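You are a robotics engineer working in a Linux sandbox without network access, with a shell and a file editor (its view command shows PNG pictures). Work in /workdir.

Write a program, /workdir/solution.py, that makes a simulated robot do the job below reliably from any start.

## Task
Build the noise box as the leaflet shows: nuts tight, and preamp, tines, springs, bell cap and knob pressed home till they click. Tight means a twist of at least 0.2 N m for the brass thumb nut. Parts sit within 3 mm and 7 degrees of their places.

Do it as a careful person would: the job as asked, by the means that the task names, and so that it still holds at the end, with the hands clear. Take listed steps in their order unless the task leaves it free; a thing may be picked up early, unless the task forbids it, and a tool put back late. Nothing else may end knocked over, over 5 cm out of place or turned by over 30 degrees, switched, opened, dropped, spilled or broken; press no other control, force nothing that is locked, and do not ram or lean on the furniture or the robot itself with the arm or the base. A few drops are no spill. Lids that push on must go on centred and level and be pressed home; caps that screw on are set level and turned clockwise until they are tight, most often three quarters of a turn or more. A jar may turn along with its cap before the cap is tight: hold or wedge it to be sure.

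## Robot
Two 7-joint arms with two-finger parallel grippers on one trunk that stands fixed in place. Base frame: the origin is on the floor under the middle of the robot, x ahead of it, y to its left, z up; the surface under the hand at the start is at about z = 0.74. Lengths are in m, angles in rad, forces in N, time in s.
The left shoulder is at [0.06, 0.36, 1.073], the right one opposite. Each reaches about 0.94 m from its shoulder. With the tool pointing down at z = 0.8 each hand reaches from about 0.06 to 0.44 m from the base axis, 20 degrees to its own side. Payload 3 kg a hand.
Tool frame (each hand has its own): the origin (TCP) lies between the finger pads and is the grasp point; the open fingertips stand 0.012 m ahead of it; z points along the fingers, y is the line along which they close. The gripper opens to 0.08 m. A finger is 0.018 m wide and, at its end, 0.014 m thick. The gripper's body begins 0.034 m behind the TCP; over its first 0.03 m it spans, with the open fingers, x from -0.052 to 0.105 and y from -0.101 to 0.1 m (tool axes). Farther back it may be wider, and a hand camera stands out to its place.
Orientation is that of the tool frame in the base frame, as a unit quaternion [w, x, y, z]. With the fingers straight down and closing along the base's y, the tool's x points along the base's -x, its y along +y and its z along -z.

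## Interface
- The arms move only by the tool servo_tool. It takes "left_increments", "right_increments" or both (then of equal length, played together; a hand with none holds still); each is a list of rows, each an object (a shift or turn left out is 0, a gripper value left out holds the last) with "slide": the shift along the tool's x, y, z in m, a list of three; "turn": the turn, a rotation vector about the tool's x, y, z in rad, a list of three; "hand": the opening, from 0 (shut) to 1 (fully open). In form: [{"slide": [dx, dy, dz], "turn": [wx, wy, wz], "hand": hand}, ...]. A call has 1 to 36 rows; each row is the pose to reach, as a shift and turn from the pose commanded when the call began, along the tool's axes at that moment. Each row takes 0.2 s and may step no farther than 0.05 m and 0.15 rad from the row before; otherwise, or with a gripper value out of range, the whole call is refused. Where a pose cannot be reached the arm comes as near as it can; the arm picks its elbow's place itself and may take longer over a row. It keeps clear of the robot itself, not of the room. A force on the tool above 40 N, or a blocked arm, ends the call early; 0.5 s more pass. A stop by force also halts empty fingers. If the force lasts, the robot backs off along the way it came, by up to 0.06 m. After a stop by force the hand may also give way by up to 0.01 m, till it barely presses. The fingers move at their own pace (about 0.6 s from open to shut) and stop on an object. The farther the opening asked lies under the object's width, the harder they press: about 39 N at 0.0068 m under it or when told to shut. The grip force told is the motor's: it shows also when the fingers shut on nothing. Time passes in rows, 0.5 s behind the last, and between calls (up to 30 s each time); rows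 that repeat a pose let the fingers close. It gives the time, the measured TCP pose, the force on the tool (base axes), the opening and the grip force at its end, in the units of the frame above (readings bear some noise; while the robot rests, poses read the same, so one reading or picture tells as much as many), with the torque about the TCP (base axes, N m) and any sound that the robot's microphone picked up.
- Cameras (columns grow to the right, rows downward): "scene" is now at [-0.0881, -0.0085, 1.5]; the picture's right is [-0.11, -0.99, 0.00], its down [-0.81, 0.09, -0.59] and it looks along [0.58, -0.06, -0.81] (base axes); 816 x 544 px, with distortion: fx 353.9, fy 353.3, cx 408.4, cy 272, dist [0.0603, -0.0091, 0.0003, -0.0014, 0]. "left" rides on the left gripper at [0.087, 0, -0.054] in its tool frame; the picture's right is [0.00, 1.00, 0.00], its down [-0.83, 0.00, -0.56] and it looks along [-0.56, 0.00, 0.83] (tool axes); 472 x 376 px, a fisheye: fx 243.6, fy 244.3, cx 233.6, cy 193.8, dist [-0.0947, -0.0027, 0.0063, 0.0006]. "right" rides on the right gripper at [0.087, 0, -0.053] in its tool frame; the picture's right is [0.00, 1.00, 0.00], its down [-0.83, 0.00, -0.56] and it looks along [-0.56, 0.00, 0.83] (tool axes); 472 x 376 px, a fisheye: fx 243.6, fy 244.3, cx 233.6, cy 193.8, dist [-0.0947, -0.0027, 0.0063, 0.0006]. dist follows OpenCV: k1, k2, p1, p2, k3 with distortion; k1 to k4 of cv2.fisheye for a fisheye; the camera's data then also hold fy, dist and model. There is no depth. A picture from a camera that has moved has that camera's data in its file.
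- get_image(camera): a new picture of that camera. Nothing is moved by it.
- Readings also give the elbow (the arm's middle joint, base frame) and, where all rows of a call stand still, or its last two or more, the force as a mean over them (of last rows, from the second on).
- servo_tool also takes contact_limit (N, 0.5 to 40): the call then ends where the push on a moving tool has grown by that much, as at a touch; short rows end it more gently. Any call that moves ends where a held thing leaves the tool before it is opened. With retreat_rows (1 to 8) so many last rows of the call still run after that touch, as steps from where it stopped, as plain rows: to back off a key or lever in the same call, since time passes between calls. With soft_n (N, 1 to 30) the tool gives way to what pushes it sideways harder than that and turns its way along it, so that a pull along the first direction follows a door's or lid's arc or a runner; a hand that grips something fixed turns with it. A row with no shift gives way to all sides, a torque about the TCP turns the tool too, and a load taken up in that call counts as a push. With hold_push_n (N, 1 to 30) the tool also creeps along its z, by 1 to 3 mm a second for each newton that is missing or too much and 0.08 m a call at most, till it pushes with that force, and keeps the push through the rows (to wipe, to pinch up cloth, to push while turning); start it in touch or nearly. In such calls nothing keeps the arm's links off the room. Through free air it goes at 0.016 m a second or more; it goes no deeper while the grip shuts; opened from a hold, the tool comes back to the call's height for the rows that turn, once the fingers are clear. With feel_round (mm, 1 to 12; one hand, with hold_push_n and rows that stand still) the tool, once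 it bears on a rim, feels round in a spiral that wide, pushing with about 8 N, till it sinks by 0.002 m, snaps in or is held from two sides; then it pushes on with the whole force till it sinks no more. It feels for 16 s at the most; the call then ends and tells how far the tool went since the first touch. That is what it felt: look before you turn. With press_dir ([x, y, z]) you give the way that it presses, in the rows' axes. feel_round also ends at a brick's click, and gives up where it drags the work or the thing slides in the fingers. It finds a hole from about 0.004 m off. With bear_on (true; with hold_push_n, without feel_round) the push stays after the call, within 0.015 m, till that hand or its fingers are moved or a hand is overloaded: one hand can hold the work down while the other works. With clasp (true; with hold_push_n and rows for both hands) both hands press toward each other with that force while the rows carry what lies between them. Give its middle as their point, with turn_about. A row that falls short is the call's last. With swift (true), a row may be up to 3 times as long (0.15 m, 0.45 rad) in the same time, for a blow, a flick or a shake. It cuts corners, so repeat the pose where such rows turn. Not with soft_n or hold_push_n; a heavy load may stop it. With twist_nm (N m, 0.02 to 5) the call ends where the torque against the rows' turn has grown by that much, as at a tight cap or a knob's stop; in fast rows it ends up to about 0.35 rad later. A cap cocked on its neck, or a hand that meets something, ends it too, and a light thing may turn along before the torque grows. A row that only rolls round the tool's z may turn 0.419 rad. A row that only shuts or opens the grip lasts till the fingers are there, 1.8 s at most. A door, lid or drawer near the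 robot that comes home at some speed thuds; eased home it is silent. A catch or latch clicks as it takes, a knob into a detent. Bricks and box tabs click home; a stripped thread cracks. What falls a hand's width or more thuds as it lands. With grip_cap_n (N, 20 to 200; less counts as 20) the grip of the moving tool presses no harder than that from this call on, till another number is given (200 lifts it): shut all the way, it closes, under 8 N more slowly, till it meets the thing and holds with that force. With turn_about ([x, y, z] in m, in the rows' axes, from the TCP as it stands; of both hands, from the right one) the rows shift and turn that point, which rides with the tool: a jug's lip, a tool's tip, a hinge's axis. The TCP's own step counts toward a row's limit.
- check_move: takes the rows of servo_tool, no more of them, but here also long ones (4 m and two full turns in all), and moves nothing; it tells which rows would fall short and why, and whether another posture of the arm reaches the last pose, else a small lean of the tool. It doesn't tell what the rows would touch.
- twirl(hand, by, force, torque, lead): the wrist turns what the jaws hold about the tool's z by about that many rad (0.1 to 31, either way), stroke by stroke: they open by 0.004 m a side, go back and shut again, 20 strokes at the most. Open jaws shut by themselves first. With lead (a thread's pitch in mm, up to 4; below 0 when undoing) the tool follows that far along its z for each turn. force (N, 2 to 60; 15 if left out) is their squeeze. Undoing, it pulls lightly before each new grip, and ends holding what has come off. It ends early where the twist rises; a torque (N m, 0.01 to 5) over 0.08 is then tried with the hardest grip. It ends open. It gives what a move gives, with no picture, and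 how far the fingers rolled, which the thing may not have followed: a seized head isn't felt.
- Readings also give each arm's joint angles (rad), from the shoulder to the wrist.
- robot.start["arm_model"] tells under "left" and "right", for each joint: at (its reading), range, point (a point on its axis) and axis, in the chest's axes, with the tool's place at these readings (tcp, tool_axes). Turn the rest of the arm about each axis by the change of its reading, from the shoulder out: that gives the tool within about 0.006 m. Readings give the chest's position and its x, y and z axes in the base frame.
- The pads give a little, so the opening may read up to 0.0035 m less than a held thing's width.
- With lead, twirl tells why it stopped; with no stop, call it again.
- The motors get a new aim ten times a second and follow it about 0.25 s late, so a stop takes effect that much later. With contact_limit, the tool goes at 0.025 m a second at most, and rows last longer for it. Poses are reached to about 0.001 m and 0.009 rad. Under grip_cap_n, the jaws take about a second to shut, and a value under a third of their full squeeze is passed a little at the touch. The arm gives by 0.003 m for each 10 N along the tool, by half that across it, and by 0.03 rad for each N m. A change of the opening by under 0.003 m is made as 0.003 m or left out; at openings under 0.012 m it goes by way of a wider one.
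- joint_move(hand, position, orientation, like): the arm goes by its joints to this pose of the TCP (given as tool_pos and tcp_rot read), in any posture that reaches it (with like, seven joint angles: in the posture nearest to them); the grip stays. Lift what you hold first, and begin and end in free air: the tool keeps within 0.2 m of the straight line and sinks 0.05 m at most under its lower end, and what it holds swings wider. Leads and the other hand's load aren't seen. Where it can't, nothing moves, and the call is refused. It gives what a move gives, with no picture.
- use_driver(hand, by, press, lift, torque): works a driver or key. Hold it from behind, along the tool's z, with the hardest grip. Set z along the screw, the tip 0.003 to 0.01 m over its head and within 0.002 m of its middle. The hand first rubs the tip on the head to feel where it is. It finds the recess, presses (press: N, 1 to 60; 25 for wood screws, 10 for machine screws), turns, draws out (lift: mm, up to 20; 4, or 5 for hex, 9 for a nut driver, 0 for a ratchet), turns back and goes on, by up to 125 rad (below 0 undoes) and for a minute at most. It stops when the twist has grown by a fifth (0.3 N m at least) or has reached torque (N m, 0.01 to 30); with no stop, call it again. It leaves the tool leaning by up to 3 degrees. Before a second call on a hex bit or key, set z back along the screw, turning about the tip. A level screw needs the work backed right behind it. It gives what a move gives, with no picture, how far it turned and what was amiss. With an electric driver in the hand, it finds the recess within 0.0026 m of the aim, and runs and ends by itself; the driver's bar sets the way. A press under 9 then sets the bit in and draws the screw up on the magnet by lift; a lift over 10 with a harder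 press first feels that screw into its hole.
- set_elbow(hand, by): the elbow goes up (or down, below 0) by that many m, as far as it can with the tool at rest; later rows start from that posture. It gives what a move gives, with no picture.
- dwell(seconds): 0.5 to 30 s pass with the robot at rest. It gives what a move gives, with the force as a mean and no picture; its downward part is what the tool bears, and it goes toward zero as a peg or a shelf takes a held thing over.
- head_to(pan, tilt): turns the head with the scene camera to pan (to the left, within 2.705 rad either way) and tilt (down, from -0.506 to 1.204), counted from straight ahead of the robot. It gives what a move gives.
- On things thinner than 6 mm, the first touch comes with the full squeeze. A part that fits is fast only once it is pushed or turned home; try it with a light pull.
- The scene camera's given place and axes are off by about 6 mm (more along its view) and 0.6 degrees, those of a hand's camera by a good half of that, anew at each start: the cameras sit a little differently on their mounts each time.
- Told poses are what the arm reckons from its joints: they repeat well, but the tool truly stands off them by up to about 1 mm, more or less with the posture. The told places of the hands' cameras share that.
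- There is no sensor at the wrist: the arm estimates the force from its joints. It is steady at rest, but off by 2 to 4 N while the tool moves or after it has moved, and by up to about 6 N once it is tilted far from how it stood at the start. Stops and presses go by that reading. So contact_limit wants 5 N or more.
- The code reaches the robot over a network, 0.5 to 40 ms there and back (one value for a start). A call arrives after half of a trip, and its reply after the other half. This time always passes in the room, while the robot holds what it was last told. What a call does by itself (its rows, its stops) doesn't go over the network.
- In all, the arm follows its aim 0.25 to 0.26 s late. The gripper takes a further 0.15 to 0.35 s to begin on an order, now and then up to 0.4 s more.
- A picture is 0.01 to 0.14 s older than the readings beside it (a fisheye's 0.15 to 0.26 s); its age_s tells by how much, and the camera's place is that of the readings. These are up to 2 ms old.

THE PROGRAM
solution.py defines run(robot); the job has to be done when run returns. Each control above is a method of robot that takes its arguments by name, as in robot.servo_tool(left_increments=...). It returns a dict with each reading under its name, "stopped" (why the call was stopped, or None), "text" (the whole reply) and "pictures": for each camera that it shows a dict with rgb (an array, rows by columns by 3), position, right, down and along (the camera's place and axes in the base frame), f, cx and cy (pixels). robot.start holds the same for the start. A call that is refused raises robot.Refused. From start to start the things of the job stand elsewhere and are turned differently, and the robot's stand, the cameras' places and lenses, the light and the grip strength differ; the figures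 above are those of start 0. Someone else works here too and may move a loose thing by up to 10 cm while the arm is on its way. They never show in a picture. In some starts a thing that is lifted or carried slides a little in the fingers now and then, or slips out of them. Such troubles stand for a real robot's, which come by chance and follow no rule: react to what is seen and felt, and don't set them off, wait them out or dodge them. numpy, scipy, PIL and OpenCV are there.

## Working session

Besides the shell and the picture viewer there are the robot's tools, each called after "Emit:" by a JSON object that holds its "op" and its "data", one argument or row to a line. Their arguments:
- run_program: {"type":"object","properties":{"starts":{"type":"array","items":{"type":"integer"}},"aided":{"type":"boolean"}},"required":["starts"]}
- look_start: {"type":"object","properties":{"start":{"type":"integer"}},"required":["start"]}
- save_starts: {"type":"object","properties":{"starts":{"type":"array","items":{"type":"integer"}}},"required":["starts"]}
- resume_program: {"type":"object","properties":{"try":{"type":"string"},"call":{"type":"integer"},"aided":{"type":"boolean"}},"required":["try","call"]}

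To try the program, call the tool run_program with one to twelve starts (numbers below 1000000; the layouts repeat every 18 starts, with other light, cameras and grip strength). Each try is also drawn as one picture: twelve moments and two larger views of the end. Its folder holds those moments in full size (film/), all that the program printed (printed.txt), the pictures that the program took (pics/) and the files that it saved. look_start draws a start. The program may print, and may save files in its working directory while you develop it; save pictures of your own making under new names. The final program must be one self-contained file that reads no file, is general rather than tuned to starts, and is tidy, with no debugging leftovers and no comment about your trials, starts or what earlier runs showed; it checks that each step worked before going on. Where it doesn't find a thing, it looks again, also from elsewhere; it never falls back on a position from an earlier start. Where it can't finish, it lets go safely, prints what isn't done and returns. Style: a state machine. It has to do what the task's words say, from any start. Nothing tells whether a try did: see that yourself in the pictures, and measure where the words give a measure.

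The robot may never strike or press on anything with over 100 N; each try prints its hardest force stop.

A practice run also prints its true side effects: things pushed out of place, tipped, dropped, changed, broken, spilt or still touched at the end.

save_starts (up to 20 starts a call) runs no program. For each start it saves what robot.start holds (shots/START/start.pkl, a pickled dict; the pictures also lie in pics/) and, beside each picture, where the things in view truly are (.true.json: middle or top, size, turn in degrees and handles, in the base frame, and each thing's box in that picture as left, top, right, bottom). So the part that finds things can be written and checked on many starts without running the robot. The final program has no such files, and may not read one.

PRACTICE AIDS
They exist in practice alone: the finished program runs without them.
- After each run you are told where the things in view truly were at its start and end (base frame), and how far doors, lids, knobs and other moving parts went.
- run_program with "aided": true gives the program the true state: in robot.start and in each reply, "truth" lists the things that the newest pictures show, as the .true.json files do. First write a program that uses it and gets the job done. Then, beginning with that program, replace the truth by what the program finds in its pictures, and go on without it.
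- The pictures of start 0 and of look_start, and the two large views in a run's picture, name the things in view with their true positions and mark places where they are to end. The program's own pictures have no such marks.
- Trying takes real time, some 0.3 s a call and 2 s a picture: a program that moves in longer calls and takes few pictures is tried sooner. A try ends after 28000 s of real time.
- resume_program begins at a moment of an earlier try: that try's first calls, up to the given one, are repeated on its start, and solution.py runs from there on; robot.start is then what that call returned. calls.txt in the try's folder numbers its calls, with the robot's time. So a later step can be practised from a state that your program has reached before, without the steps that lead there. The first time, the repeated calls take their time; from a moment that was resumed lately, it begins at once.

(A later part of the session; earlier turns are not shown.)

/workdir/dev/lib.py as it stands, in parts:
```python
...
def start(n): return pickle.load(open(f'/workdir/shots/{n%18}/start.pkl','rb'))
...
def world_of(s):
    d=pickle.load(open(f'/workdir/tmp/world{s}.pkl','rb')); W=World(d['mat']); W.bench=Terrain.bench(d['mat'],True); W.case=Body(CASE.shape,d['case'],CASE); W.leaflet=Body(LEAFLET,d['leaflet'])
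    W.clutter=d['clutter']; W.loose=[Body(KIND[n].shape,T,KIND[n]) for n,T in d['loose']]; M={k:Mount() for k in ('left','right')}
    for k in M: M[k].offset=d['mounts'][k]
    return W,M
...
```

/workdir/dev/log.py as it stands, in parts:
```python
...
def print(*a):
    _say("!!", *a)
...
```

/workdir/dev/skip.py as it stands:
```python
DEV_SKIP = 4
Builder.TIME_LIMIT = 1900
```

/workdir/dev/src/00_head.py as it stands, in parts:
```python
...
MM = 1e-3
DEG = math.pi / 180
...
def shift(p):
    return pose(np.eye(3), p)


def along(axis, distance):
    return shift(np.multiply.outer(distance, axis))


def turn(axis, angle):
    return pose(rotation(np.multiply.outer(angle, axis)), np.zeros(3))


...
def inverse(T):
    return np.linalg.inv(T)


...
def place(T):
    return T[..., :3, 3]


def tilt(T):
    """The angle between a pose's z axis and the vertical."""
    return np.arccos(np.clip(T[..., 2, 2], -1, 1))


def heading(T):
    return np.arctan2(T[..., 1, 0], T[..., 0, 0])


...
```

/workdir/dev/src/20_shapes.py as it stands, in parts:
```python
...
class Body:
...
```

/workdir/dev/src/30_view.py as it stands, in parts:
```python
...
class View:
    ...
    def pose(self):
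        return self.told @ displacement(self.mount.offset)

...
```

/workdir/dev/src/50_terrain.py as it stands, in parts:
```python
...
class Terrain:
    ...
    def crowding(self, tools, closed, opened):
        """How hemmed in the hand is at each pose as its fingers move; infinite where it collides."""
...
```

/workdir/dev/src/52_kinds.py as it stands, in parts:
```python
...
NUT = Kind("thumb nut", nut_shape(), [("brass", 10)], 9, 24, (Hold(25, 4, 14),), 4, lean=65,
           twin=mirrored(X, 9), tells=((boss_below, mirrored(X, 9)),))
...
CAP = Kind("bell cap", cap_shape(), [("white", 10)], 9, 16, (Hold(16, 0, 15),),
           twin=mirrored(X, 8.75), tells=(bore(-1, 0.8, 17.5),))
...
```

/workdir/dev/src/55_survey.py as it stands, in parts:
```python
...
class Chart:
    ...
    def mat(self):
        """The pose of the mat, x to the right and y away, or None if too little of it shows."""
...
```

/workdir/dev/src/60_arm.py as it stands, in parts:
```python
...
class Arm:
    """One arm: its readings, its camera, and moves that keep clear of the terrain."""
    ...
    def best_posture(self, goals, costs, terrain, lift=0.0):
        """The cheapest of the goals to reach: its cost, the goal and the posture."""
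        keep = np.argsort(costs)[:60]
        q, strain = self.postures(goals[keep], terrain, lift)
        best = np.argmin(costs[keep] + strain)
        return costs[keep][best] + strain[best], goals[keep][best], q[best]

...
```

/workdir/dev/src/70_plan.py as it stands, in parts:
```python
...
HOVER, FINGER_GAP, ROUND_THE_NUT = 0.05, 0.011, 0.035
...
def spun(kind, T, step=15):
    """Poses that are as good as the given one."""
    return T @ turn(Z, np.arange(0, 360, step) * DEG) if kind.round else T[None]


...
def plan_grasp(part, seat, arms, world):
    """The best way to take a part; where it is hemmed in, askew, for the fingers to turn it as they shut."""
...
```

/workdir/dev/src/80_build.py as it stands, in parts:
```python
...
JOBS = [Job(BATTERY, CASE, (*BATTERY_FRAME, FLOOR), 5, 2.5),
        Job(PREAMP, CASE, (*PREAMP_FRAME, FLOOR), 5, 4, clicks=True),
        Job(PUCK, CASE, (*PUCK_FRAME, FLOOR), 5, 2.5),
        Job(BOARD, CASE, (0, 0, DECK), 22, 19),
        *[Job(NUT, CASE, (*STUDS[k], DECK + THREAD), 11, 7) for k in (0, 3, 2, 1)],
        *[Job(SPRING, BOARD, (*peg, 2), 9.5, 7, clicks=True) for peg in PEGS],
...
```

View /workdir/tmp/a.png

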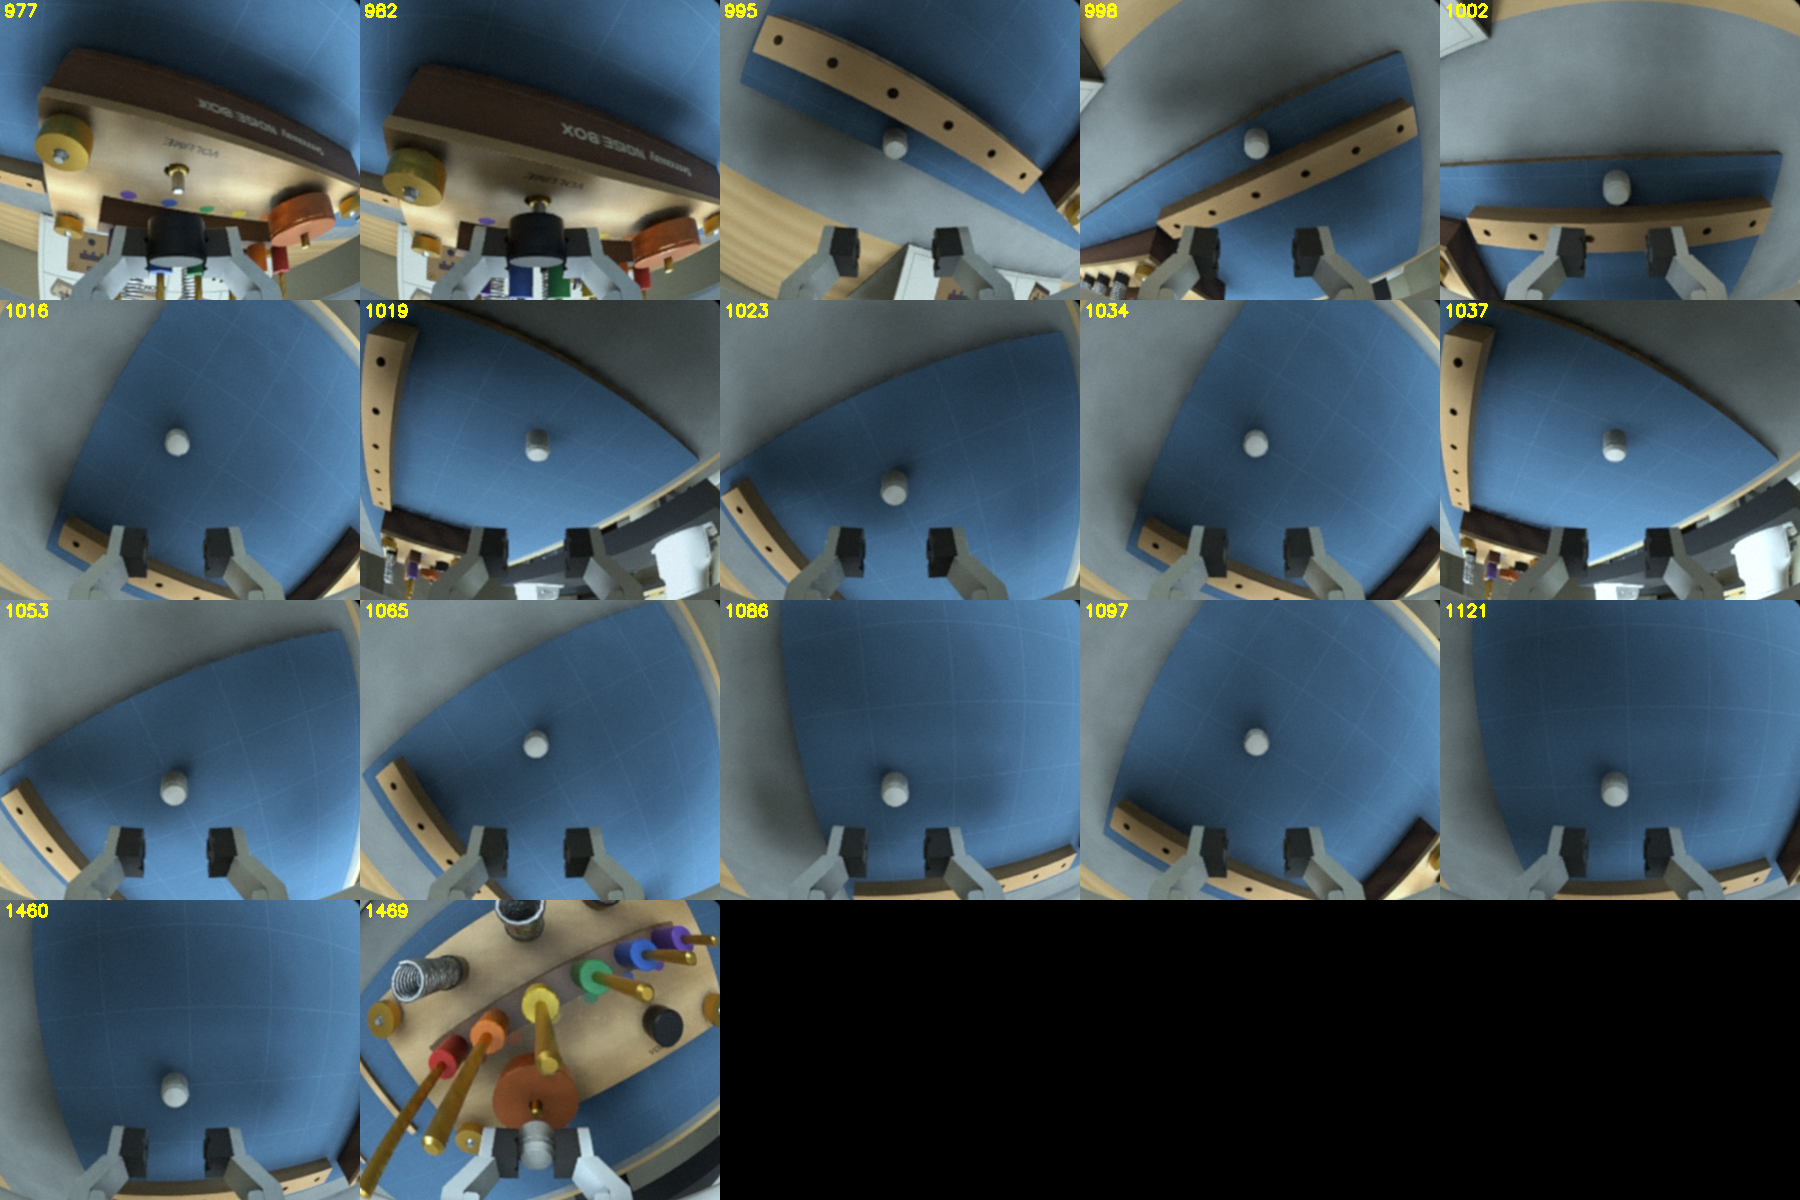

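```bash
cd /workdir && cat dev/src/50_terrain.py && sed -n 1,200p dev/src/52_kinds.py && ls runs | tr '\n' ' ' | tail -c 1500
```

```text
# -------------------------------------------------------------------------------------- terrain

TABLE, MAT_THICKNESS = 0.74, 9 * MM


class Terrain:
    """A height map of the bench and of the bodies on it, widened by margins on demand."""

    CELL, COARSE, CORNER, SIZE = 2 * MM, 4, (-0.1, -1.0), (640, 920)

    def __init__(self, height, mat):
        self.height, self.mat, self.widened = height, mat, {0: height}

    @classmethod
    def bench(cls, mat, explored):
        """The table round the mat, with room for all that is not yet explored, and walls."""
        ahead, left = (cls.CORNER[k] + (np.arange(cls.SIZE[k]) + 0.5) * cls.CELL - mat[k, 3] for k in (0, 1))
        x, y = (ahead[:, None] * mat[0, k] + left * mat[1, k] for k in (0, 1))
        height = mat[2, 3] - MAT_THICKNESS * ((np.abs(x) > 0.4) | (np.abs(y) > 0.16))
        if not explored:
            height += (np.abs(x) < 0.6) * np.maximum(0.13 * (y > -0.2), np.minimum(2.2 * (y - 0.2), 0.28))
        return cls((height + 2.0 * ((x > 0.62) | (y > 0.5))).astype(np.float32), mat)

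    def plus(self, clouds):
        height = self.height.copy()
        for cloud in clouds:
            cloud = cloud[np.argsort(cloud[:, 2])]
            cell = self.cells(cloud)
            height[cell] = np.maximum(height[cell], cloud[:, 2])
        return Terrain(height, self.mat)

    def cells(self, points, step=1):
        return tuple(np.clip(((points[..., k] - self.CORNER[k]) / self.CELL).astype(int), 0, self.SIZE[k] - 1) // step
                     for k in (0, 1))

    def above(self, points, margin):
        """Heights of the points over the highest thing within margin millimetres of each."""
        step = self.COARSE if margin > 12 else 1
        if margin not in self.widened:
            height = self.height.reshape(self.SIZE[0] // step, step, -1, step).max((1, 3))
            reach = round(margin * MM / self.CELL / step)
            disc = np.hypot(*(np.indices((2 * reach + 1,) * 2) - reach)) < reach + 0.45
            self.widened[margin] = cv2.dilate(height, disc.astype(np.uint8))
        return points[..., 2] - self.widened[margin][self.cells(points, step)]

    def in_sight(self, eyes, target, start):
        """Whether nothing stands between each eye and the target, from start away from it."""
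        steps = np.arange(start, start + 0.14, 3 * MM)
        rays = target + unit(eyes - target)[:, None] * steps[:, None]
        return self.above(rays, 4).min(1) > 0

    def room(self, balls):
        """The least gap that an arm's balls leave to the terrain and to the ledge on the right wall."""
        short = (np.array([0.425, -0.35, 0.655]) - apply(inverse(self.mat), balls)) * [1, -1, 1]
        gaps = [gap(short.clip(0), 0) - Kinematics.RADII - 0.016]
        gaps += [self.above(balls[:, 6:12], margin) - height * MM for margin, height in ((40, 75), (64, 63), (72, 39))]
        return np.hstack(gaps).min(1)

    def crowding(self, tools, closed, opened):
        """How hemmed in the hand is at each pose as its fingers move; infinite where it collides."""
        cost = np.where(tools[:, 2, 2] < -0.5, 0.0, np.inf)
        fingers = np.vstack([solid.skin(7 * MM) for solid in finger_solids(closed, opened)])
        tests = ((fingers[fingers[:, 2] > 0.011], [(2, 2, np.inf)]), (PALM_POINTS[::11], [(4, 4, np.inf)]),
                 (fingers, [(2, 2, np.inf), (4, 3, 0.4), (6, 3.5, 0.25), (10, 3.5, 0.1)]),
                 (PALM_POINTS, [(4, 4, np.inf), (8, 7, 0.5), (12, 12, 0.25), (24, 12, 0.1)]))
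        for points, limits in tests:
            free = np.flatnonzero(cost < np.inf)
            for batch in np.array_split(free, 1 + len(free) * len(points) // 50000):
                placed = apply(tools[batch].astype(np.float32), points.astype(np.float32))
                for margin, height, penalty in reversed(limits):
                    near = self.above(placed, margin).min(1, initial=1) < height * MM
                    batch, placed = batch[near], placed[near]
                    cost[batch] += penalty
        return cost


def finger_solids(closed, opened):
    """The room that the fingers take as they move between two openings, in the tool frame."""
    solids = []
    for half, inset, thickness, low, high in ((9, 0, 14, -8, 12), (10, 3, 21, -20, -13), (10, 3, 27, -32, -21)):
        near, far = closed / 2 / MM + inset, opened / 2 / MM + thickness
        solids += [Solid((half, (far - near) / 2), low, high, (0, side * (far + near) / 2)) for side in (-1, 1)]
    return solids


PALM = [Solid((22, 101), -44, -34), Solid((32, 101), -100, -46), Solid((14, 21), -80, -47, (-38, 0)),
        Solid((19, 14), -80, -56, (49, 0)), Solid((21, 24), -90, -45, (89, 0)), cylinder(52, -150, -100)]
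PALM_POINTS = np.vstack([solid.skin(step * MM) for solid, step in zip(PALM, (10, 14, 10, 10, 10, 22))])
HAND_HULL = np.vstack([solid.skin(24 * MM) for solid in (
    Solid((32, 101), -100, -34), Solid((81, 24), -90, -45, (29, 0)), Solid((9, 48), -20, 12))])


# ---------------------------------------------------------------------------------------- parts

@dataclass
class Hold:
    """Where the pads may press, in millimetres: across a width along y, and between two heights.

    That holds in each of the frames, with the tool swung about y by any of the pitches, in degrees.
    A hold with a cost is a makeshift.
    """

    width: float
    low: float
    high: float
    frames: tuple = (np.eye(4),)
    pitches: range = range(-180, 180, 10)
    cost: float = 0.0


@dataclass(eq=False)
class Kind:
    """A kind of thing: its shape, how to spot it, how it tends to lie and how to hold it.

    A sign is a patch of some paints, size wide and seen at some height over the ground; it marks
    the point that lies height up the thing's axis. The thing leans by up to lean degrees, and is
    stable up to tipping degrees. Standing, it is raised over the ground within a range. Its twin is
    a pose that looks alike; a tell is a test that comes out negative if another pose is the true one.
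    """

    name: str
    shape: Shape
    signs: list
    height: float
    size: float
    holds: tuple = ()
    count: int = 1
    lean: float = 50.0
    tipping: float = 28.0
    raised: tuple = (0, 0)
    round: bool = True
    tumbles: bool = True
    twin: np.ndarray = None
    tells: tuple = ()


def mirrored(axis, height=0.0):
    return along(Z, height * MM) @ turn(axis, math.pi) @ along(Z, -height * MM)


def lettering(shade, *lines):
    return functools.partial(upright_print, lines, shade), mirrored(Z)


def patterned(contrast, height):
    return functools.partial(pattern_on_top, contrast), mirrored(X, height / 2)


def bore(end, darkness, height):
    return functools.partial(dark_bore, end, darkness), mirrored(X, height / 2)


CROSSWISE, LENGTHWISE = (tuple(turn(Z, np.array([yaw, yaw + 180]) * DEG)) for yaw in (0, 90))
BY_THE_BRIDGE = Hold(18, 2, 18, tuple(along(Y, 10 * MM) @ CROSSWISE), range(-30, 31, 10))
END_TO_END = Hold(59, -8, 8, tuple(along(Z, 29.5 * MM) @ turn(X, 90 * DEG) @ CROSSWISE), range(1))
CASE = Kind("case", case_shape(), [("walnut", 30)], 25, 150, lean=0, round=False, tumbles=False, twin=mirrored(Z))
BOARD = Kind("soundboard", board_shape(), [("wood", "walnut", 10)], 0, 190, (BY_THE_BRIDGE,),
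             lean=12, tipping=3, raised=(0, 9), round=False, tumbles=False, twin=mirrored(Z))
BELL = Kind("bell", bell_shape(), [("copper", 10)], 12, 44, (Hold(47.8, 0, 16),), lean=35,
            tells=(bore(1, 0.7, 18),))
PREAMP = Kind("preamp", preamp_shape(), [("green", 10)], 12, 36,
              (Hold(44, 0, 19, CROSSWISE), Hold(30, 0, 19, LENGTHWISE)), round=False, twin=mirrored(Z),
              tells=(patterned(12, 19), lettering(1, ("PRE", -9, 8.8, 1.6, 8.4), ("AMP", -10, 10, -8.3, -1.6))))
PUCK = Kind("microphone puck", puck_shape(), [("teal", 10)], 14, 44, (Hold(36, 0, 23),), tells=(patterned(14, 24),))
BATTERY = Kind("battery", battery_shape(), [("black", "yellow", 10)], 12, 44,
               (Hold(26, 0, 17, CROSSWISE), Hold(49, 0, 17, LENGTHWISE)), round=False, twin=mirrored(Z),
               tells=(patterned(24, 17),
                      lettering(-1, ("Ionbury", -18.5, 6, -3.3, 3.2), ("9 V", 8.5, 18.6, -1.8, 3.2))))
TINE = [Kind(f"{colour} tine", tine_shape(colour), [(colour, 30), (colour, 10)], 28, 16,
             (Hold(5, length - 24, length), Hold(5, 44, 64, pitches=range(-50, -37, 2), cost=2),
              Hold(14.6, 16, 40, pitches=range(-130, 131, 10), cost=2)),
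             lean=0, tipping=-1, raised=(3, 3)) for colour, length in TINES.items()]
NUT = Kind("thumb nut", nut_shape(), [("brass", 10)], 9, 24, (Hold(25, 4, 14),), 4, lean=65,
           twin=mirrored(X, 9), tells=((boss_below, mirrored(X, 9)),))
KNOB = Kind("knob", knob_shape(), [("black", 10)], 10, 24, (Hold(24, 0, 15),),
            tells=(bore(-1, 0.8, 17),))
SPRING = Kind("spring", spring_shape(), [("black", 10), ("steel", 30)], 7, 19, (Hold(17.4, 30, 59), END_TO_END), 3,
              lean=0, tipping=3)
CAP = Kind("bell cap", cap_shape(), [("white", 10)], 9, 16, (Hold(16, 0, 15),),
           twin=mirrored(X, 8.75), tells=(bore(-1, 0.8, 17.5),))
LOOSE = [BOARD, BELL, PREAMP, PUCK, BATTERY, *TINE, NUT, KNOB, SPRING, CAP]
MAT, MAT_PRINT, LEAFLET = mat_shape(), Solid((45, 9), -9, 12, (-346, -149)), leaflet_shape()
tart3 011_start4 011_start5 011_start6 011_start7 012_start0 013_start108 013_start109 013_start110 013_start111 013_start112 013_start113 013_start114 013_start115 013_start116 014_start117 014_start118 014_start119 014_start120 014_start121 014_start122 014_start123 014_start124 014_start125 014_start131 015_start181 015_start189 015_start193 015_start194 016_start199 016_start200 016_start203 016_start207 016_start211 016_start212 017_start217 017_start218 017_start219 017_start221 017_start223 017_start225 017_start229 017_start230 018_start235 018_start236 018_start237 018_start239 018_start241 018_start242 018_start243 018_start244 019_start253 019_start254 019_start255 019_start257 019_start259 019_start263 019_start264 019_start265 020_start253 021_start0 021_start1 021_start2 021_start3 021_start4 021_start5 022_start0 023_start11 023_start2 024_start270 024_start271 024_start272 024_start274 024_start276 024_start278 024_start279 024_start280 024_start283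 025_start289 025_start290 025_start291 025_start292 025_start293 025_start295 025_start299 025_start300 025_start302 025_start303 025_start304 025_start305 026_start288 026_start294 026_start297 026_start301 027_start306 027_start307 027_start308 027_start309 027_start310 027_start311 027_start312 027_start313 027_start314 027_start315 027_start316 027_start317 028_start318 028_start319 028_start320 028_start321 028_start322 028_start323 028_start324 028_start325 028_start326 028_start327 028_start328 028_start329 
```

```bash
cd /workdir && cat dev/src/55_survey.py && sed -n 1,60p dev/fake.py
```

```text
# ---------------------------------------------------------------------------------------- world

SURE, LIKELY, PLAUSIBLE, IN_SIGHT = 1.6, 1.4, 1.15, 0.4


class Chart:
    """Views laid onto the table round a frame, to spot things by their colours."""

    CELL = 2.5 * MM

    def __init__(self, views, frame, x, y, ground=None):
        across, away = np.meshgrid(np.arange(*x, self.CELL), np.arange(*y, self.CELL))
        self.points, self.views, self.sheets = apply(frame, np.dstack([across, away, 0 * away])), views, {}
        if ground is not None:
            self.points[..., 2] -= ground.above(self.points, 0)

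    def lay(self, height):
        """Each view with its pixels and their weights, at that height over the chart."""
        if height not in self.sheets:
            points, self.sheets[height] = self.points + height * Z, []
            for view in self.views:
                pixels, eye = view.project(points).astype(np.float32), place(view.pose)
                weight = sample(view.mask, pixels) * (eye[2] - points[..., 2]) ** 5 / gap(points, eye) ** 7
                self.sheets[height].append((view, pixels, weight.astype(np.float32)))
        return self.sheets[height]

    def likeness(self, paint, height, known=()):
        """A paint's likeness, averaged over the views, leaving out the known bodies."""
        total, weights = 0.0, 1e-3
        for view, pixels, weight in self.lay(height):
            match = likeness(view.image_for(paint), paint)
            for body in known:
                tips = body.shape.tips - body.shape.centre
                outline = view.project(apply(body.frame, tips + 2.5 * MM * unit(tips)))
                cv2.fillConvexPoly(match, cv2.convexHull(outline.round().astype(np.int32)), 0)
            total, weights = total + weight * sample(match, pixels), weights + weight
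        return total / weights

    def spot(self, kind, signs, known, count):
        """Where signs of a kind show most strongly."""
        seeds = []
        for *paints, height in signs:
            strength = 1.0
            for paint in paints:
                match = self.likeness(paint, height * MM, known)
                narrow, wide = (cv2.GaussianBlur(match, (0, 0), k * kind.size * MM / self.CELL) for k in (0.28, 0.8))
                patch = cv2.morphologyEx(narrow, cv2.MORPH_TOPHAT, np.ones((1, kind.size + 16), np.uint8))
                strength = strength * np.minimum(narrow - wide, patch).clip(0) ** (1 / len(paints))
            for rank in range(count):
                if strength.max() > 0.03:
                    peak = self.points[np.unravel_index(strength.argmax(), strength.shape)]
                    seeds.append((rank, peak + kind.height * MM * Z))
                    strength[gap(self.points, peak) < kind.size * MM] = 0
        return [seed for _, seed in sorted(seeds, key=lambda pair: pair[0])]

    def mat(self):
        """The pose of the mat, x to the right and y away, or None if too little of it shows."""
        blue = cv2.morphologyEx((self.likeness("mat", 0.0) > 0.4).astype(np.uint8), cv2.MORPH_OPEN, np.ones((7, 7)))
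        _, labels, stats, _ = cv2.connectedComponentsWithStats(blue)
        patches = 1 + np.flatnonzero(stats[1:, cv2.CC_STAT_AREA] * self.CELL ** 2 > 0.01)
        points = self.points[np.isin(labels, patches)]
        if len(points) * self.CELL ** 2 < 0.08:
            return None
        middle, (length, width), angle = cv2.minAreaRect(points[:, :2].astype(np.float32))
        angle = (angle + 90 * (width > length)) % 180 - 180
        return shift([*middle, points[0, 2]]) @ turn(Z, angle * DEG) if max(length, width) > 0.7 else None


def best_views(point, views, bodies, count=3):
    """The views that show a point from nearby and with nothing in between."""
    clear = [view for view in views if view.shows(point[None])[0]
             and not any(hidden(point[None], place(view.pose), body, 0)[0] for body in bodies)]
    return sorted(clear, key=lambda view: gap(place(view.pose), point))[:count]


class Finder:
    """Finds how a thing of some kind lies on the ground."""

    def __init__(self, kind, ground, views, others=()):
        self.kind, self.shape, self.ground, self.views, self.others = kind, kind.shape, ground, views, others

    def footing(self, poses):
        """How high each pose floats over where it would rest, and whether the ground is flat there."""
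        tips = apply(poses, self.shape.tips)
        clearance = self.ground.above(tips, 0)
        low, high = MM * np.multiply.outer(self.kind.raised, tilt(poses) < 45 * DEG)
        lowest = clearance.min(-1)
        flat = np.ptp(tips[..., 2] - self.ground.above(tips, 4), axis=-1) + np.ptp(tips[..., 2] - clearance, axis=-1)
        return lowest - np.clip(lowest, low, high), (flat < 2 * MM) & (high == low)

    def oddness(self, poses):
        afloat, flat = self.footing(poses)
        slant = np.abs((tilt(poses) + math.pi / 4) % (math.pi / 2) - math.pi / 4) * flat
        return (0.4 * np.clip((np.abs(afloat) - MM) / (8 * MM), 0, 1) + 0.3 * np.minimum(slant / (15 * DEG), 1)
                + 0.1 * np.clip(-afloat / MM - 1, 0, 1) + 0.05 * (tilt(poses) > 125 * DEG))

    def guesses(self, seed, scatter, lying, count=600):
        """Random poses on the ground with the sign near the seed: lying, or else level, leaning or upside down."""
        first, second = DICE.uniform(0, math.tau, (2, count))
        if lying:
            lean, second = math.pi / 2 + DICE.normal(0, 8 * DEG, count), second - second % (math.pi / 2)
        else:
            way = DICE.integers(0, 4 + self.kind.tumbles, count) // 2
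            lean = np.choose(way, [0, self.kind.lean * DEG * DICE.random(count), math.pi])
        poses = shift(seed + DICE.normal(0, scatter, (count, 3))) @ turn(Z, first) @ turn(X, lean) @ turn(Z, second)
        poses = poses @ along(Z, -self.kind.height * MM)
        return along(Z, -self.footing(poses)[0]) @ poses

    def likely_poses(self, seed):
        width = 2.0 * MM + 0.05 * self.shape.radius
        spin = width / self.shape.radius / DEG
        sway = min(spin, self.kind.lean + 90 * self.kind.tumbles)
        freedom = leeway([width / MM, width / MM, min(width / MM, 2.5)], [sway, sway, spin]) * 0.8
        return [climb(self.shape, self.guesses(seed, 1.2 * width, lying), self.views, width, freedom,
                      shift(self.shape.centre), self.oddness)[0] for lying in (False, self.kind.tumbles)]

    def locate(self, seed, hints=()):
        """The likeliest body with its sign near the seed, and how convincing it is."""
        best, merit = None, -np.inf
        for _ in range(3):
            poses = [*self.likely_poses(seed), *hints]
            if self.kind.twin is not None:
                poses += [guess @ self.kind.twin for guess in poses]
            best, merit = max([(best, merit)] + [self.judge(guess) for guess in poses], key=lambda pair: pair[1])
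            if not 0.8 < merit < SURE:
                break
            seed, hints = place(best.pose @ along(Z, self.kind.height * MM)), ()
        for tell, change in self.kind.tells:
            if tell(best, self.views) < 0:
                best.pose = best.pose @ change
        return best, merit

    def judge(self, guess):
        """Fits a body closely, level if it may well stand so, and tells how convincing it is."""
        free = self.fit(guess, leeway(3, 5))
        if tilt(free[0].pose) > 40 * DEG or self.kind is BOARD:
            return free
        level = shift(free[0].centre) @ turn(Z, heading(free[0].pose)) @ shift(-self.shape.centre)
        level = self.fit(along(Z, -self.footing(level)[0]) @ level, leeway([3, 3, 0.5], [0.1, 0.1, 5]))
        return level if level[1] + 0.12 > free[1] or tilt(free[0].pose) < 3 * DEG else free

    def fit(self, guess, spread):
        body = Body(self.shape, guess, self.kind)
        share, poses = refine(body, self.views, spread, others=self.others), body.pose[None]
        return body, share + (resemblance(self.shape.sketch(), poses, self.views, 1.5 * MM) - self.oddness(poses))[0]


class World:
    """What is known of the bench and of the things on it."""

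    def __init__(self, mat):
        self.mat, self.bench = mat, Terrain.bench(mat, explored=False)
        self.case, self.leaflet = Body(CASE.shape, mat, CASE), None
        self.clutter, self.loose, self.fitted = [], [], []

    @property
    def assembly(self):
        return [self.case, *self.fitted]

    @property
    def host(self):
        """The part of the box that shows best."""
        return next((body for body in self.fitted if body.kind is BOARD), self.case)

    @property
    def bodies(self):
        return self.assembly + self.loose

    def bodies_but(self, body):
        return [other for other in self.bodies if other is not body]

    def ground(self):
        """What loose things may lie on."""
        return self.bench.plus(apply(body.pose, body.shape.cloud) for body in self.assembly)

    def terrain(self, without=None):
        """All that is in the way."""
        bodies = [body for body in [self.leaflet, *self.bodies] if body not in (None, without)]
        return self.bench.plus([apply(body.pose, body.shape.cloud) for body in bodies] + self.clutter)

    def chart(self, views, ground=None):
        return Chart(views, self.mat, (-0.58, 0.58), (-0.188, 0.29), ground)

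    def find_box(self, views, count=2500):
        """Finds the box anew, wherever it stands on the mat."""
        host = self.host
        spots = apply(self.mat, DICE.uniform([-0.25, -0.12, 0], [0.25, 0.12, 0], (count, 3)))
        spots[:, 2] = host.pose[2, 3]
        poses = shift(spots) @ turn(Z, heading(host.pose) + DICE.uniform(-30, 30, count) * DEG)
        for width in (12, 4):
            freedom = leeway([width, width, 2], [0, 0, width / 3])
            poses = climb(host.shape, poses, views, width * MM, freedom, np.eye(4))
        self.move_box(shift([*poses[0, :2, 3], host.pose[2, 3]]) @ turn(Z, heading(poses[0])))

    def move_box(self, host_pose):
        change = host_pose @ inverse(self.host.pose)
        for body in self.assembly:
            body.pose = change @ body.pose

    def explore(self, views):
        """Measures the mat, the leaflet, the loose things and the rack and battens."""
        level = along(Z, self.case.pose[2, 3] - self.mat[2, 3]) @ self.mat
        seen = Chart(views, level, (-0.5, 0.5), (-0.24, 0.24)).mat()
        mat = Body(MAT, level if seen is None else seen)
        refine(mat, views, leeway([5, 5, 0.1], [0.02, 0.02, 1]), others=[self.case], reaches=(4, 3, 2, 1.5))
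        self.mat, self.bench = mat.pose, Terrain.bench(mat.pose, explored=True)
        self.find_leaflet(views)
        self.find(LOOSE, views, self.bench, [self.case])
        chart = Chart(views, self.mat, (-0.395, 0.395), (-0.155, 0.155))
        wood = (chart.likeness("wood", 12 * MM, self.bodies) > 0.3).astype(np.uint8)
        points = chart.points[cv2.morphologyEx(wood, cv2.MORPH_OPEN, np.ones((2, 2))) > 0]
        self.clutter.append(points + 18 * MM * Z)

    def find_leaflet(self, views):
        lean, count, found = turn(X, 60 * DEG), 1500, []
        likely = apply(self.mat @ along(Y, 0.27) @ lean, LEAFLET.hull[::200])
        views = sorted(views, key=lambda view: -view.shows(likely).sum())[:4]
        for _ in range(4):
            feet = DICE.uniform([-0.12, 0.2, -MAT_THICKNESS], [0.12, 0.38, -MAT_THICKNESS], (count, 3))
            poses = self.mat @ shift(feet) @ turn(Z, DICE.uniform(-25, 25, count) * DEG) @ lean
            found.append(climb(LEAFLET, poses, views, 9 * MM, leeway([14, 8, 0], [0, 0, 2.5]), inverse(lean))[0])
        merits = resemblance(LEAFLET, np.array(found), views, 4 * MM)
        self.leaflet = Body(LEAFLET, found[merits.argmax()])

    def track(self, views, carried=()):
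        """Follows the box, which may slide, with all that it bears; returns the share that was found."""
        host, others = self.host, [*self.bodies_but(self.host), *carried]

        def fit(guess):
            seen, spread = Body(host.shape, guess), leeway([4, 4, 0.1], [0.02, 0.02, 2])
            return refine(seen, views, spread, None, others, (7, 5, 3, 2, 1.5, 1.5)), seen.pose

        share, found = fit(host.pose)
        if share < 0.62:
            freedom = leeway([4, 4, 0], [0, 0, 1.7])
            guesses = host.pose @ displacement(2 * freedom * DICE.normal(size=(600, 6)))
            rough = climb(host.shape, guesses, views, 3 * MM, freedom, np.eye(4))[0]
            again, moved = max(map(fit, rough @ along(X, MM * np.arange(-14, 15, 7))), key=lambda pair: pair[0])
            share, found = (again, moved) if again > share + 0.04 else (share, found)
        if share > IN_SIGHT:
            self.move_box(found)
        if host is not self.case:
            refine(self.case, views, leeway([0.4, 0.4, 0.02], [0.02, 0.02, 0.15]), None, [host, *others], (2, 1.5))
        return share

    def review(self, part, views):
        """Measures a part's neighbours anew, and looks for those that have gone or come."""
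        ground = self.ground()
        for body in self.loose[:]:
            near = best_views(body.centre, views, self.bodies_but(body))
            if body is not part and len(near) > 1 and gap(body.centre, part.centre) < 0.1 + body.shape.radius:
                seen, merit = Finder(body.kind, ground, near, self.bodies_but(body)).judge(body.pose)
                if merit > PLAUSIBLE:
                    body.pose = seen.pose
                elif merit < 0.8:
                    self.loose.remove(body)
                    self.find([body.kind], views, ground, self.assembly)

    def lookalikes(self):
        """The fitted parts that a loose one might be taken for."""
        return [body for body in self.fitted if body.kind is not BOARD]

    def footprint(self, board):
        """Room for the battens that the soundboard may have hidden."""
        points = apply(board.pose, board.shape.hull)
        return points * [1, 1, 0] + (self.mat[2, 3] + 9 * MM) * Z

    def missing(self, kind):
        return kind.count - sum(body.kind is kind for body in self.bodies)

    def find(self, kinds, views, ground, ignored, least=PLAUSIBLE):
        """Adds the missing things of some kinds that the views show, apart from ignored bodies."""
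        chart, doubtful = self.chart(views, ground), []

        def accept(body):
            if self.missing(body.kind) and not any(overlap(body, other) for other in self.loose + ignored):
                self.loose.append(body)

        for kind, signs in [(kind, kind.signs) for kind in kinds] + [(kind, [("odd", 10)]) for kind in kinds]:
            known = [self.leaflet, *self.loose, *ignored]
            for seed in chart.spot(kind, signs, known, self.missing(kind) + 7) if self.missing(kind) else ():
                near = best_views(seed, views, self.bodies)
                if near and self.missing(kind):
                    body, merit = Finder(kind, ground, near, self.bodies).locate(seed)
                    merit -= 0.45 * (MAT_PRINT.depth(apply(inverse(self.mat), body.centre[None]))[0] > 0)
                    merit -= 0.3 * (len(near) == 1)
                    if merit > SURE:
                        accept(body)
                    elif merit > least:
                        doubtful.append((merit, body))
        for _, body in sorted(doubtful, key=lambda pair: -pair[0]):
            accept(body)


def overlap(body, other):
    return max(b.shape.depth(apply(inverse(b.pose), apply(a.pose, a.shape.hull))).max()
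               for a, b in ((body, other), (other, body))) > 2.4 * MM or gap(body.centre, other.centre) < 12 * MM


def calibrate(case, views):
    """Fits a camera's mount together with the case, taking in one view after the other."""
    for count in range(2, len(views)):
        refine(case, views[:count], leeway([10, 10, 0.1], [0.02, 0.02, 3]), reaches=(9, 6, 4), calibrate=True)
    return refine(case, views, leeway([5, 5, 0.3], [0.02, 0.02, 2]), reaches=(7, 5, 4, 3, 2, 1.5), calibrate=True)


def fit_in_hand(part, view, touching, margin):
    """Measures how a part sits in the fingers.

    It may have slid down or, if touching, aside, and it may have swung. Either is believed only
    if it fits the picture better by the margin.
    """
    closing, sketch = unit(view.tool[:3, 1] * [1, 1, 0]), part.shape.sketch()
    frame = pose(np.stack([np.cross(closing, Z), closing, Z], 1), place(view.tool @ along(Z, 5 * MM)))
    way, slides, shifts = (X, span(-4, 4, 0.5), [2, 1, 0.4]) if touching else (Z, span(-24, 12, 1), [0.8, 1, 0.8])
    steady = 0.3 if tilt(part.pose) < 2 * DEG else 2

    def fit(slides, swings, sway):
        slide, swing = grid(slides, swings)
        poses = frame @ along(way, slide * MM) @ turn(Y, swing * DEG) @ inverse(frame) @ part.pose
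        out_of_grip = apply(inverse(view.tool) @ poses, part.shape.tips)[..., 2].min(1) > 16 * MM
        body = Body(part.shape, poses[(resemblance(sketch, poses, [view], 1.5 * MM) - out_of_grip).argmax()])
        share = refine(body, [view], leeway(shifts, [0.3, sway, 0.5]), frame, reaches=(5, 4, 3, 2, 1.5, 1.5))
        return body.pose, share, share + resemblance(sketch, body.pose[None], [view], 1.5 * MM)[0]

    best, share, merit = fit([0], [0], steady)
    slid, slid_share, slid_merit = fit(slides, [0], steady)
    if slid_merit > merit + margin and not touching:
        best, share = slid, slid_share
    swung, swung_share, _ = fit(slides, span(-16, 16, 2), 2)
    part.pose = swung if swung_share > share + margin else best
# stand-in for the robot with perfect perception: catches coding errors before a real try
import os,sys; os.makedirs('/tmp/fake',exist_ok=True); os.chdir('/tmp/fake'); sys.path.insert(0,'/workdir/dev')
from lib import *
import lib,time
S=lib.load(['/workdir/dev/log.py','/workdir/dev/skip.py']); globals().update({k:v for k,v in S.__dict__.items() if not k.startswith('_') and k not in('print','run')})
class Fake:
    class Refused(Exception): pass
    def __init__(s,n): s.start=start(n); s.state=dict(s.start); s.K={k:Kinematics(s.start,k) for k in ('left','right')}; s.turned=0
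    def put(s,side,q,**kw):
        T=s.K[side].forward(np.array([q]))[0][0]; x,y,z,w=Rotation.from_matrix(T[:3,:3]).as_quat()
        s.state.update({side+'_tool_pos':list(T[:3,3]),side+'_tcp_rot':[w,x,y,z],side+'_joint angles':list(q),'stopped':None}); return dict(s.state,**kw)
    def joint_move(s,hand,position,orientation,like): return s.put(hand,like)
    def dwell(s,seconds): return dict(s.state)
    def twirl(s,hand,**kw): s.turned=0; return dict(s.state,stopped='the twist at the wrist rose to the torque asked for')
    def get_image(s,camera): return dict(pictures={camera:s.start['pictures'][camera]})
    def servo_tool(s,**kw):
        side='left' if 'left_increments' in kw else 'right'; rows=kw[side+'_increments']; r=rows[-1]; q=np.array([s.state[side+'_joint angles']]); B=S._S['B']
        assert 1<=len(rows)<=36; P=np.array([[0]*6]+[[*x.get('slide',[0,0,0]),*x.get('turn',[0,0,0])] for x in rows]); D=np.diff(P,axis=0)
        assert gap(D[:,:3],0).max()<=.05 and (gap(D[:,3:],0).max()<=.15 or (np.abs(D[:,:5]).max()==0 and np.abs(D[:,5]).max()<=.419)),D
        r=dict(r,hand=rows[0]['hand']) if 'hand' in rows[0] else r
        if 'hand' in r: s.state[side+'_opening']=r['hand']*0.08 or (0.024 if S._S['state']=='TIGHTEN' else S._S['w']-.001)
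        if 'turn' in r and 'slide' not in r:
            q[0,6]+=r['turn'][2]*s.K[side].roll_sense; assert s.K[side].low[6]<q[0,6]<s.K[side].high[6]; s.turned+=max(r['turn'][2],0); return s.put(side,q[0],stopped='the torque grew' if S._S['B'].turned>37 and 'twist_nm' in kw else None)
        T=s.K[side].forward(q)[0]@pose(rotation(r.get('turn',[0,0,0])),r.get('slide',[0,0,0])); q,ok=s.K[side].solve(T,q,False)
        if not ok[0]: S._say('UNREACHABLE')
        return s.put(side,q[0],heard='snap' if 'hold_push_n' in kw else None)
n=int(sys.argv[1]); d=pickle.load(open(f'/workdir/tmp/world{n}.pkl','rb')); KIND={k.name:k for k in LOOSE}
Builder.find_mat=lambda B:d['mat']
World.find_box=lambda W,v:W.move_box(d['case'])
def explore(W,v): W.bench=Terrain.bench(d['mat'],True); W.leaflet=Body(LEAFLET,d['leaflet']); W.clutter=d['clutter']; W.loose=[Body(KIND[k].shape,T,KIND[k]) for k,T in d['loose']]
World.explore=explore; S.calibrate=lambda *a:1.0; S.refine=lambda *a,**k:1.0; S.fit_in_hand=lambda *a:None; World.review=lambda *a:None; World.find=lambda *a:None
Finder.locate=lambda F,seed,hints=():(Body(F.shape,hints[0],F.kind),2.0)
S._wrap(S.__dict__,'plan_grasp',lambda g,*a:S._S.update(w=g and g.width))
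FAIL=[-1,-1]
for k in LOOSE: k.tells=tuple(((lambda *a:FAIL.pop() if FAIL else 1) if k is NUT else (lambda *a:1),c) for _,c in k.tells)
S.run(Fake(n))
```

```bash
cd /workdir && export OMP_NUM_THREADS=1 OPENBLAS_NUM_THREADS=1 && cat > dev/t_cap.py <<'EOF'
from lib import *
class R: pass
def setup(n=3):
    W,M=world_of(900+n) if os.path.exists(f'/workdir/tmp/world{900+n}.pkl') else world_of(108+n)
    r=R(); r.start=start(n); L,Rr=Arm(r,'left'),Arm(r,'right'); L.other,Rr.other=Rr,L; L.q=L.parking
    return W,(L,Rr)
def fitted(W,upto):
    W.fitted=[]
    for j in JOBS[:upto]:
        host=next(b for b in W.assembly if b.kind is j.host); T=host.pose@shift(MM*np.array(j.seat))
        if j.kind is NUT: T=T@along(Z,-6*MM)
        W.fitted.append(Body(j.kind.shape,T,j.kind))
    j=JOBS[upto]; host=next(b for b in W.assembly if b.kind is j.host); return host.pose@shift(MM*np.array(j.seat))
if __name__=='__main__':
    W,arms=setup(3); print(place(W.case.pose),heading(W.case.pose)/DEG); W.loose=[]
    for (x,y,h) in [(.58,-.141,-89),(.583,-.154,-93),(.583,-.154,-92),(.583,-.154,-94),(.583,-.154,-91),(.584,-.153,-93),(.582,-.155,-93)]:
        W.case.pose=shift([x,y,W.case.pose[2,3]])@turn(Z,h*DEG); seat=fitted(W,len(JOBS)-1)
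        for cx,cy in ((.535,-.45),(.535,-.48)):
            cap=Body(CAP.shape,shift([cx,cy,W.mat[2,3]]),CAP); W.loose=[cap]
            g=plan_grasp(cap,seat,arms,W); held=inverse(g.tool)@cap.pose
            terrain=W.terrain(without=cap); tools=spun(CAP,seat,10)@inverse(held); c=terrain.crowding(tools,g.width,g.width+FINGER_GAP-2*MM)
            print(x,y,h,'cost %.2f'%g.cost,g.relay,g.arm.side,'lean %.0f'%(180-tilt(g.tool)/DEG),(place(held)*1e3).round(1),'free spins',np.flatnonzero(c<np.inf)*10,c[c<np.inf],'best %.2f'%g.arm.best_posture(tools,c,terrain,HOVER)[0])
EOF
cd dev && python t_cap.py; ls ../tmp/world*
```

```text
[ 0.58  -0.141  0.749] -89.0881328886331
0.58 -0.141 -89 cost 2.10 False right lean 20 [ 3.3  0.  19.2] free spins [ 80  90 100 110 120 130 140 150] [1.6  1.1  1.1  0.85 0.85 0.85 1.1  1.6 ] best 0.97
0.58 -0.141 -89 cost 2.09 False right lean 20 [ 3.3  0.  19.2] free spins [ 80  90 100 110 120 130 140 150] [1.6  1.1  1.1  0.85 0.85 0.85 1.1  1.6 ] best 0.97
0.583 -0.154 -93 cost 2.11 False right lean 20 [ 3.3  0.  19.2] free spins [ 80  90 100 110 120 130 140 150] [1.6  1.1  0.85 0.85 0.85 0.85 1.1  1.6 ] best 0.99
0.583 -0.154 -93 cost 2.10 False right lean 20 [ 3.3  0.  19.2] free spins [ 80  90 100 110 120 130 140 150] [1.6  1.1  0.85 0.85 0.85 0.85 1.1  1.6 ] best 0.99
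0.583 -0.154 -92 cost 2.11 False right lean 20 [ 3.3  0.  19.2] free spins [ 80  90 100 110 120 130 140 150] [1.2  1.1  0.85 0.85 0.85 0.85 1.1  1.6 ] best 0.98
0.583 -0.154 -92 cost 2.10 False right lean 20 [ 3.3  0.  19.2] free spins [ 80  90 100 110 120 130 140 150] [1.2  1.1  0.85 0.85 0.85 0.85 1.1  1.6 ] best 0.98
0.583 -0.154 -94 cost 2.12 False right lean 20 [ 3.3  0.  19.2] free spins [ 80  90 100 110 120 130 140] [1.6  1.1  0.85 0.85 0.85 0.85 1.1 ] best 0.99
0.583 -0.154 -94 cost 2.11 False right lean 20 [ 3.3  0.  19.2] free spins [ 80  90 100 110 120 130 140] [1.6  1.1  0.85 0.85 0.85 0.85 1.1 ] best 0.99
0.583 -0.154 -91 cost 2.10 False right lean 20 [ 3.3  0.  19.2] free spins [ 80  90 100 110 120 130 140 150] [1.6  1.1  0.85 0.85 0.85 0.85 1.1  1.6 ] best 0.98
0.583 -0.154 -91 cost 2.09 False right lean 20 [ 3.3  0.  19.2] free spins [ 80  90 100 110 120 130 140 150] [1.6  1.1  0.85 0.85 0.85 0.85 1.1  1.6 ] best 0.98
0.584 -0.153 -93 cost 1.71 False right lean 20 [ 3.3  0.  19.2] free spins [ 80  90 100 110 120 130 140] [1.6  1.1  1.1  0.85 0.45 0.45 1.1 ] best 0.59
0.584 -0.153 -93 cost 1.70 False right lean 20 [ 3.3  0.  19.2] free spins [ 80  90 100 110 120 130 140] [1.6  1.1  1.1  0.85 0.45 0.45 1.1 ] best 0.59
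0.582 -0.155 -93 cost 1.71 False right lean 20 [ 3.3  0.  19.2] free spins [ 80  90 100 110 120 130 140] [1.6  1.1  1.1  0.85 0.45 0.45 1.1 ] best 0.59
0.582 -0.155 -93 cost 1.70 False right lean 20 [ 3.3  0.  19.2] free spins [ 80  90 100 110 120 130 140] [1.6  1.1  1.1  0.85 0.45 0.45 1.1 ] best 0.59
../tmp/world108.pkl
../tmp/world109.pkl
../tmp/world110.pkl
../tmp/world112.pkl
../tmp/world114.pkl
../tmp/world116.pkl
../tmp/world117.pkl
../tmp/world118.pkl
../tmp/world119.pkl
../tmp/world120.pkl
../tmp/world121.pkl
../tmp/world122.pkl
../tmp/world123.pkl
../tmp/world124.pkl
../tmp/world125.pkl
../tmp/world131.pkl
../tmp/world199.pkl
../tmp/world200.pkl
../tmp/world203.pkl
../tmp/world207.pkl
../tmp/world211.pkl
../tmp/world212.pkl
../tmp/world217.pkl
../tmp/world218.pkl
../tmp/world219.pkl
../tmp/world221.pkl
../tmp/world223.pkl
../tmp/world225.pkl
../tmp/world229.pkl
../tmp/world230.pkl
../tmp/world235.pkl
../tmp/world236.pkl
../tmp/world237.pkl
../tmp/world239.pkl
../tmp/world241.pkl
../tmp/world242.pkl
../tmp/world243.pkl
../tmp/world244.pkl
../tmp/world900.pkl
../tmp/world901.pkl
../tmp/world902.pkl
../tmp/world903.pkl
../tmp/world904.pkl
../tmp/world905.pkl
../tmp/world906.pkl
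../tmp/world907.pkl
../tmp/world908.pkl
../tmp/world909.pkl
../tmp/world910.pkl
../tmp/world911.pkl
../tmp/world912.pkl
../tmp/world913.pkl
../tmp/world914.pkl
../tmp/world915.pkl
../tmp/world916.pkl
../tmp/world917.pkl
```

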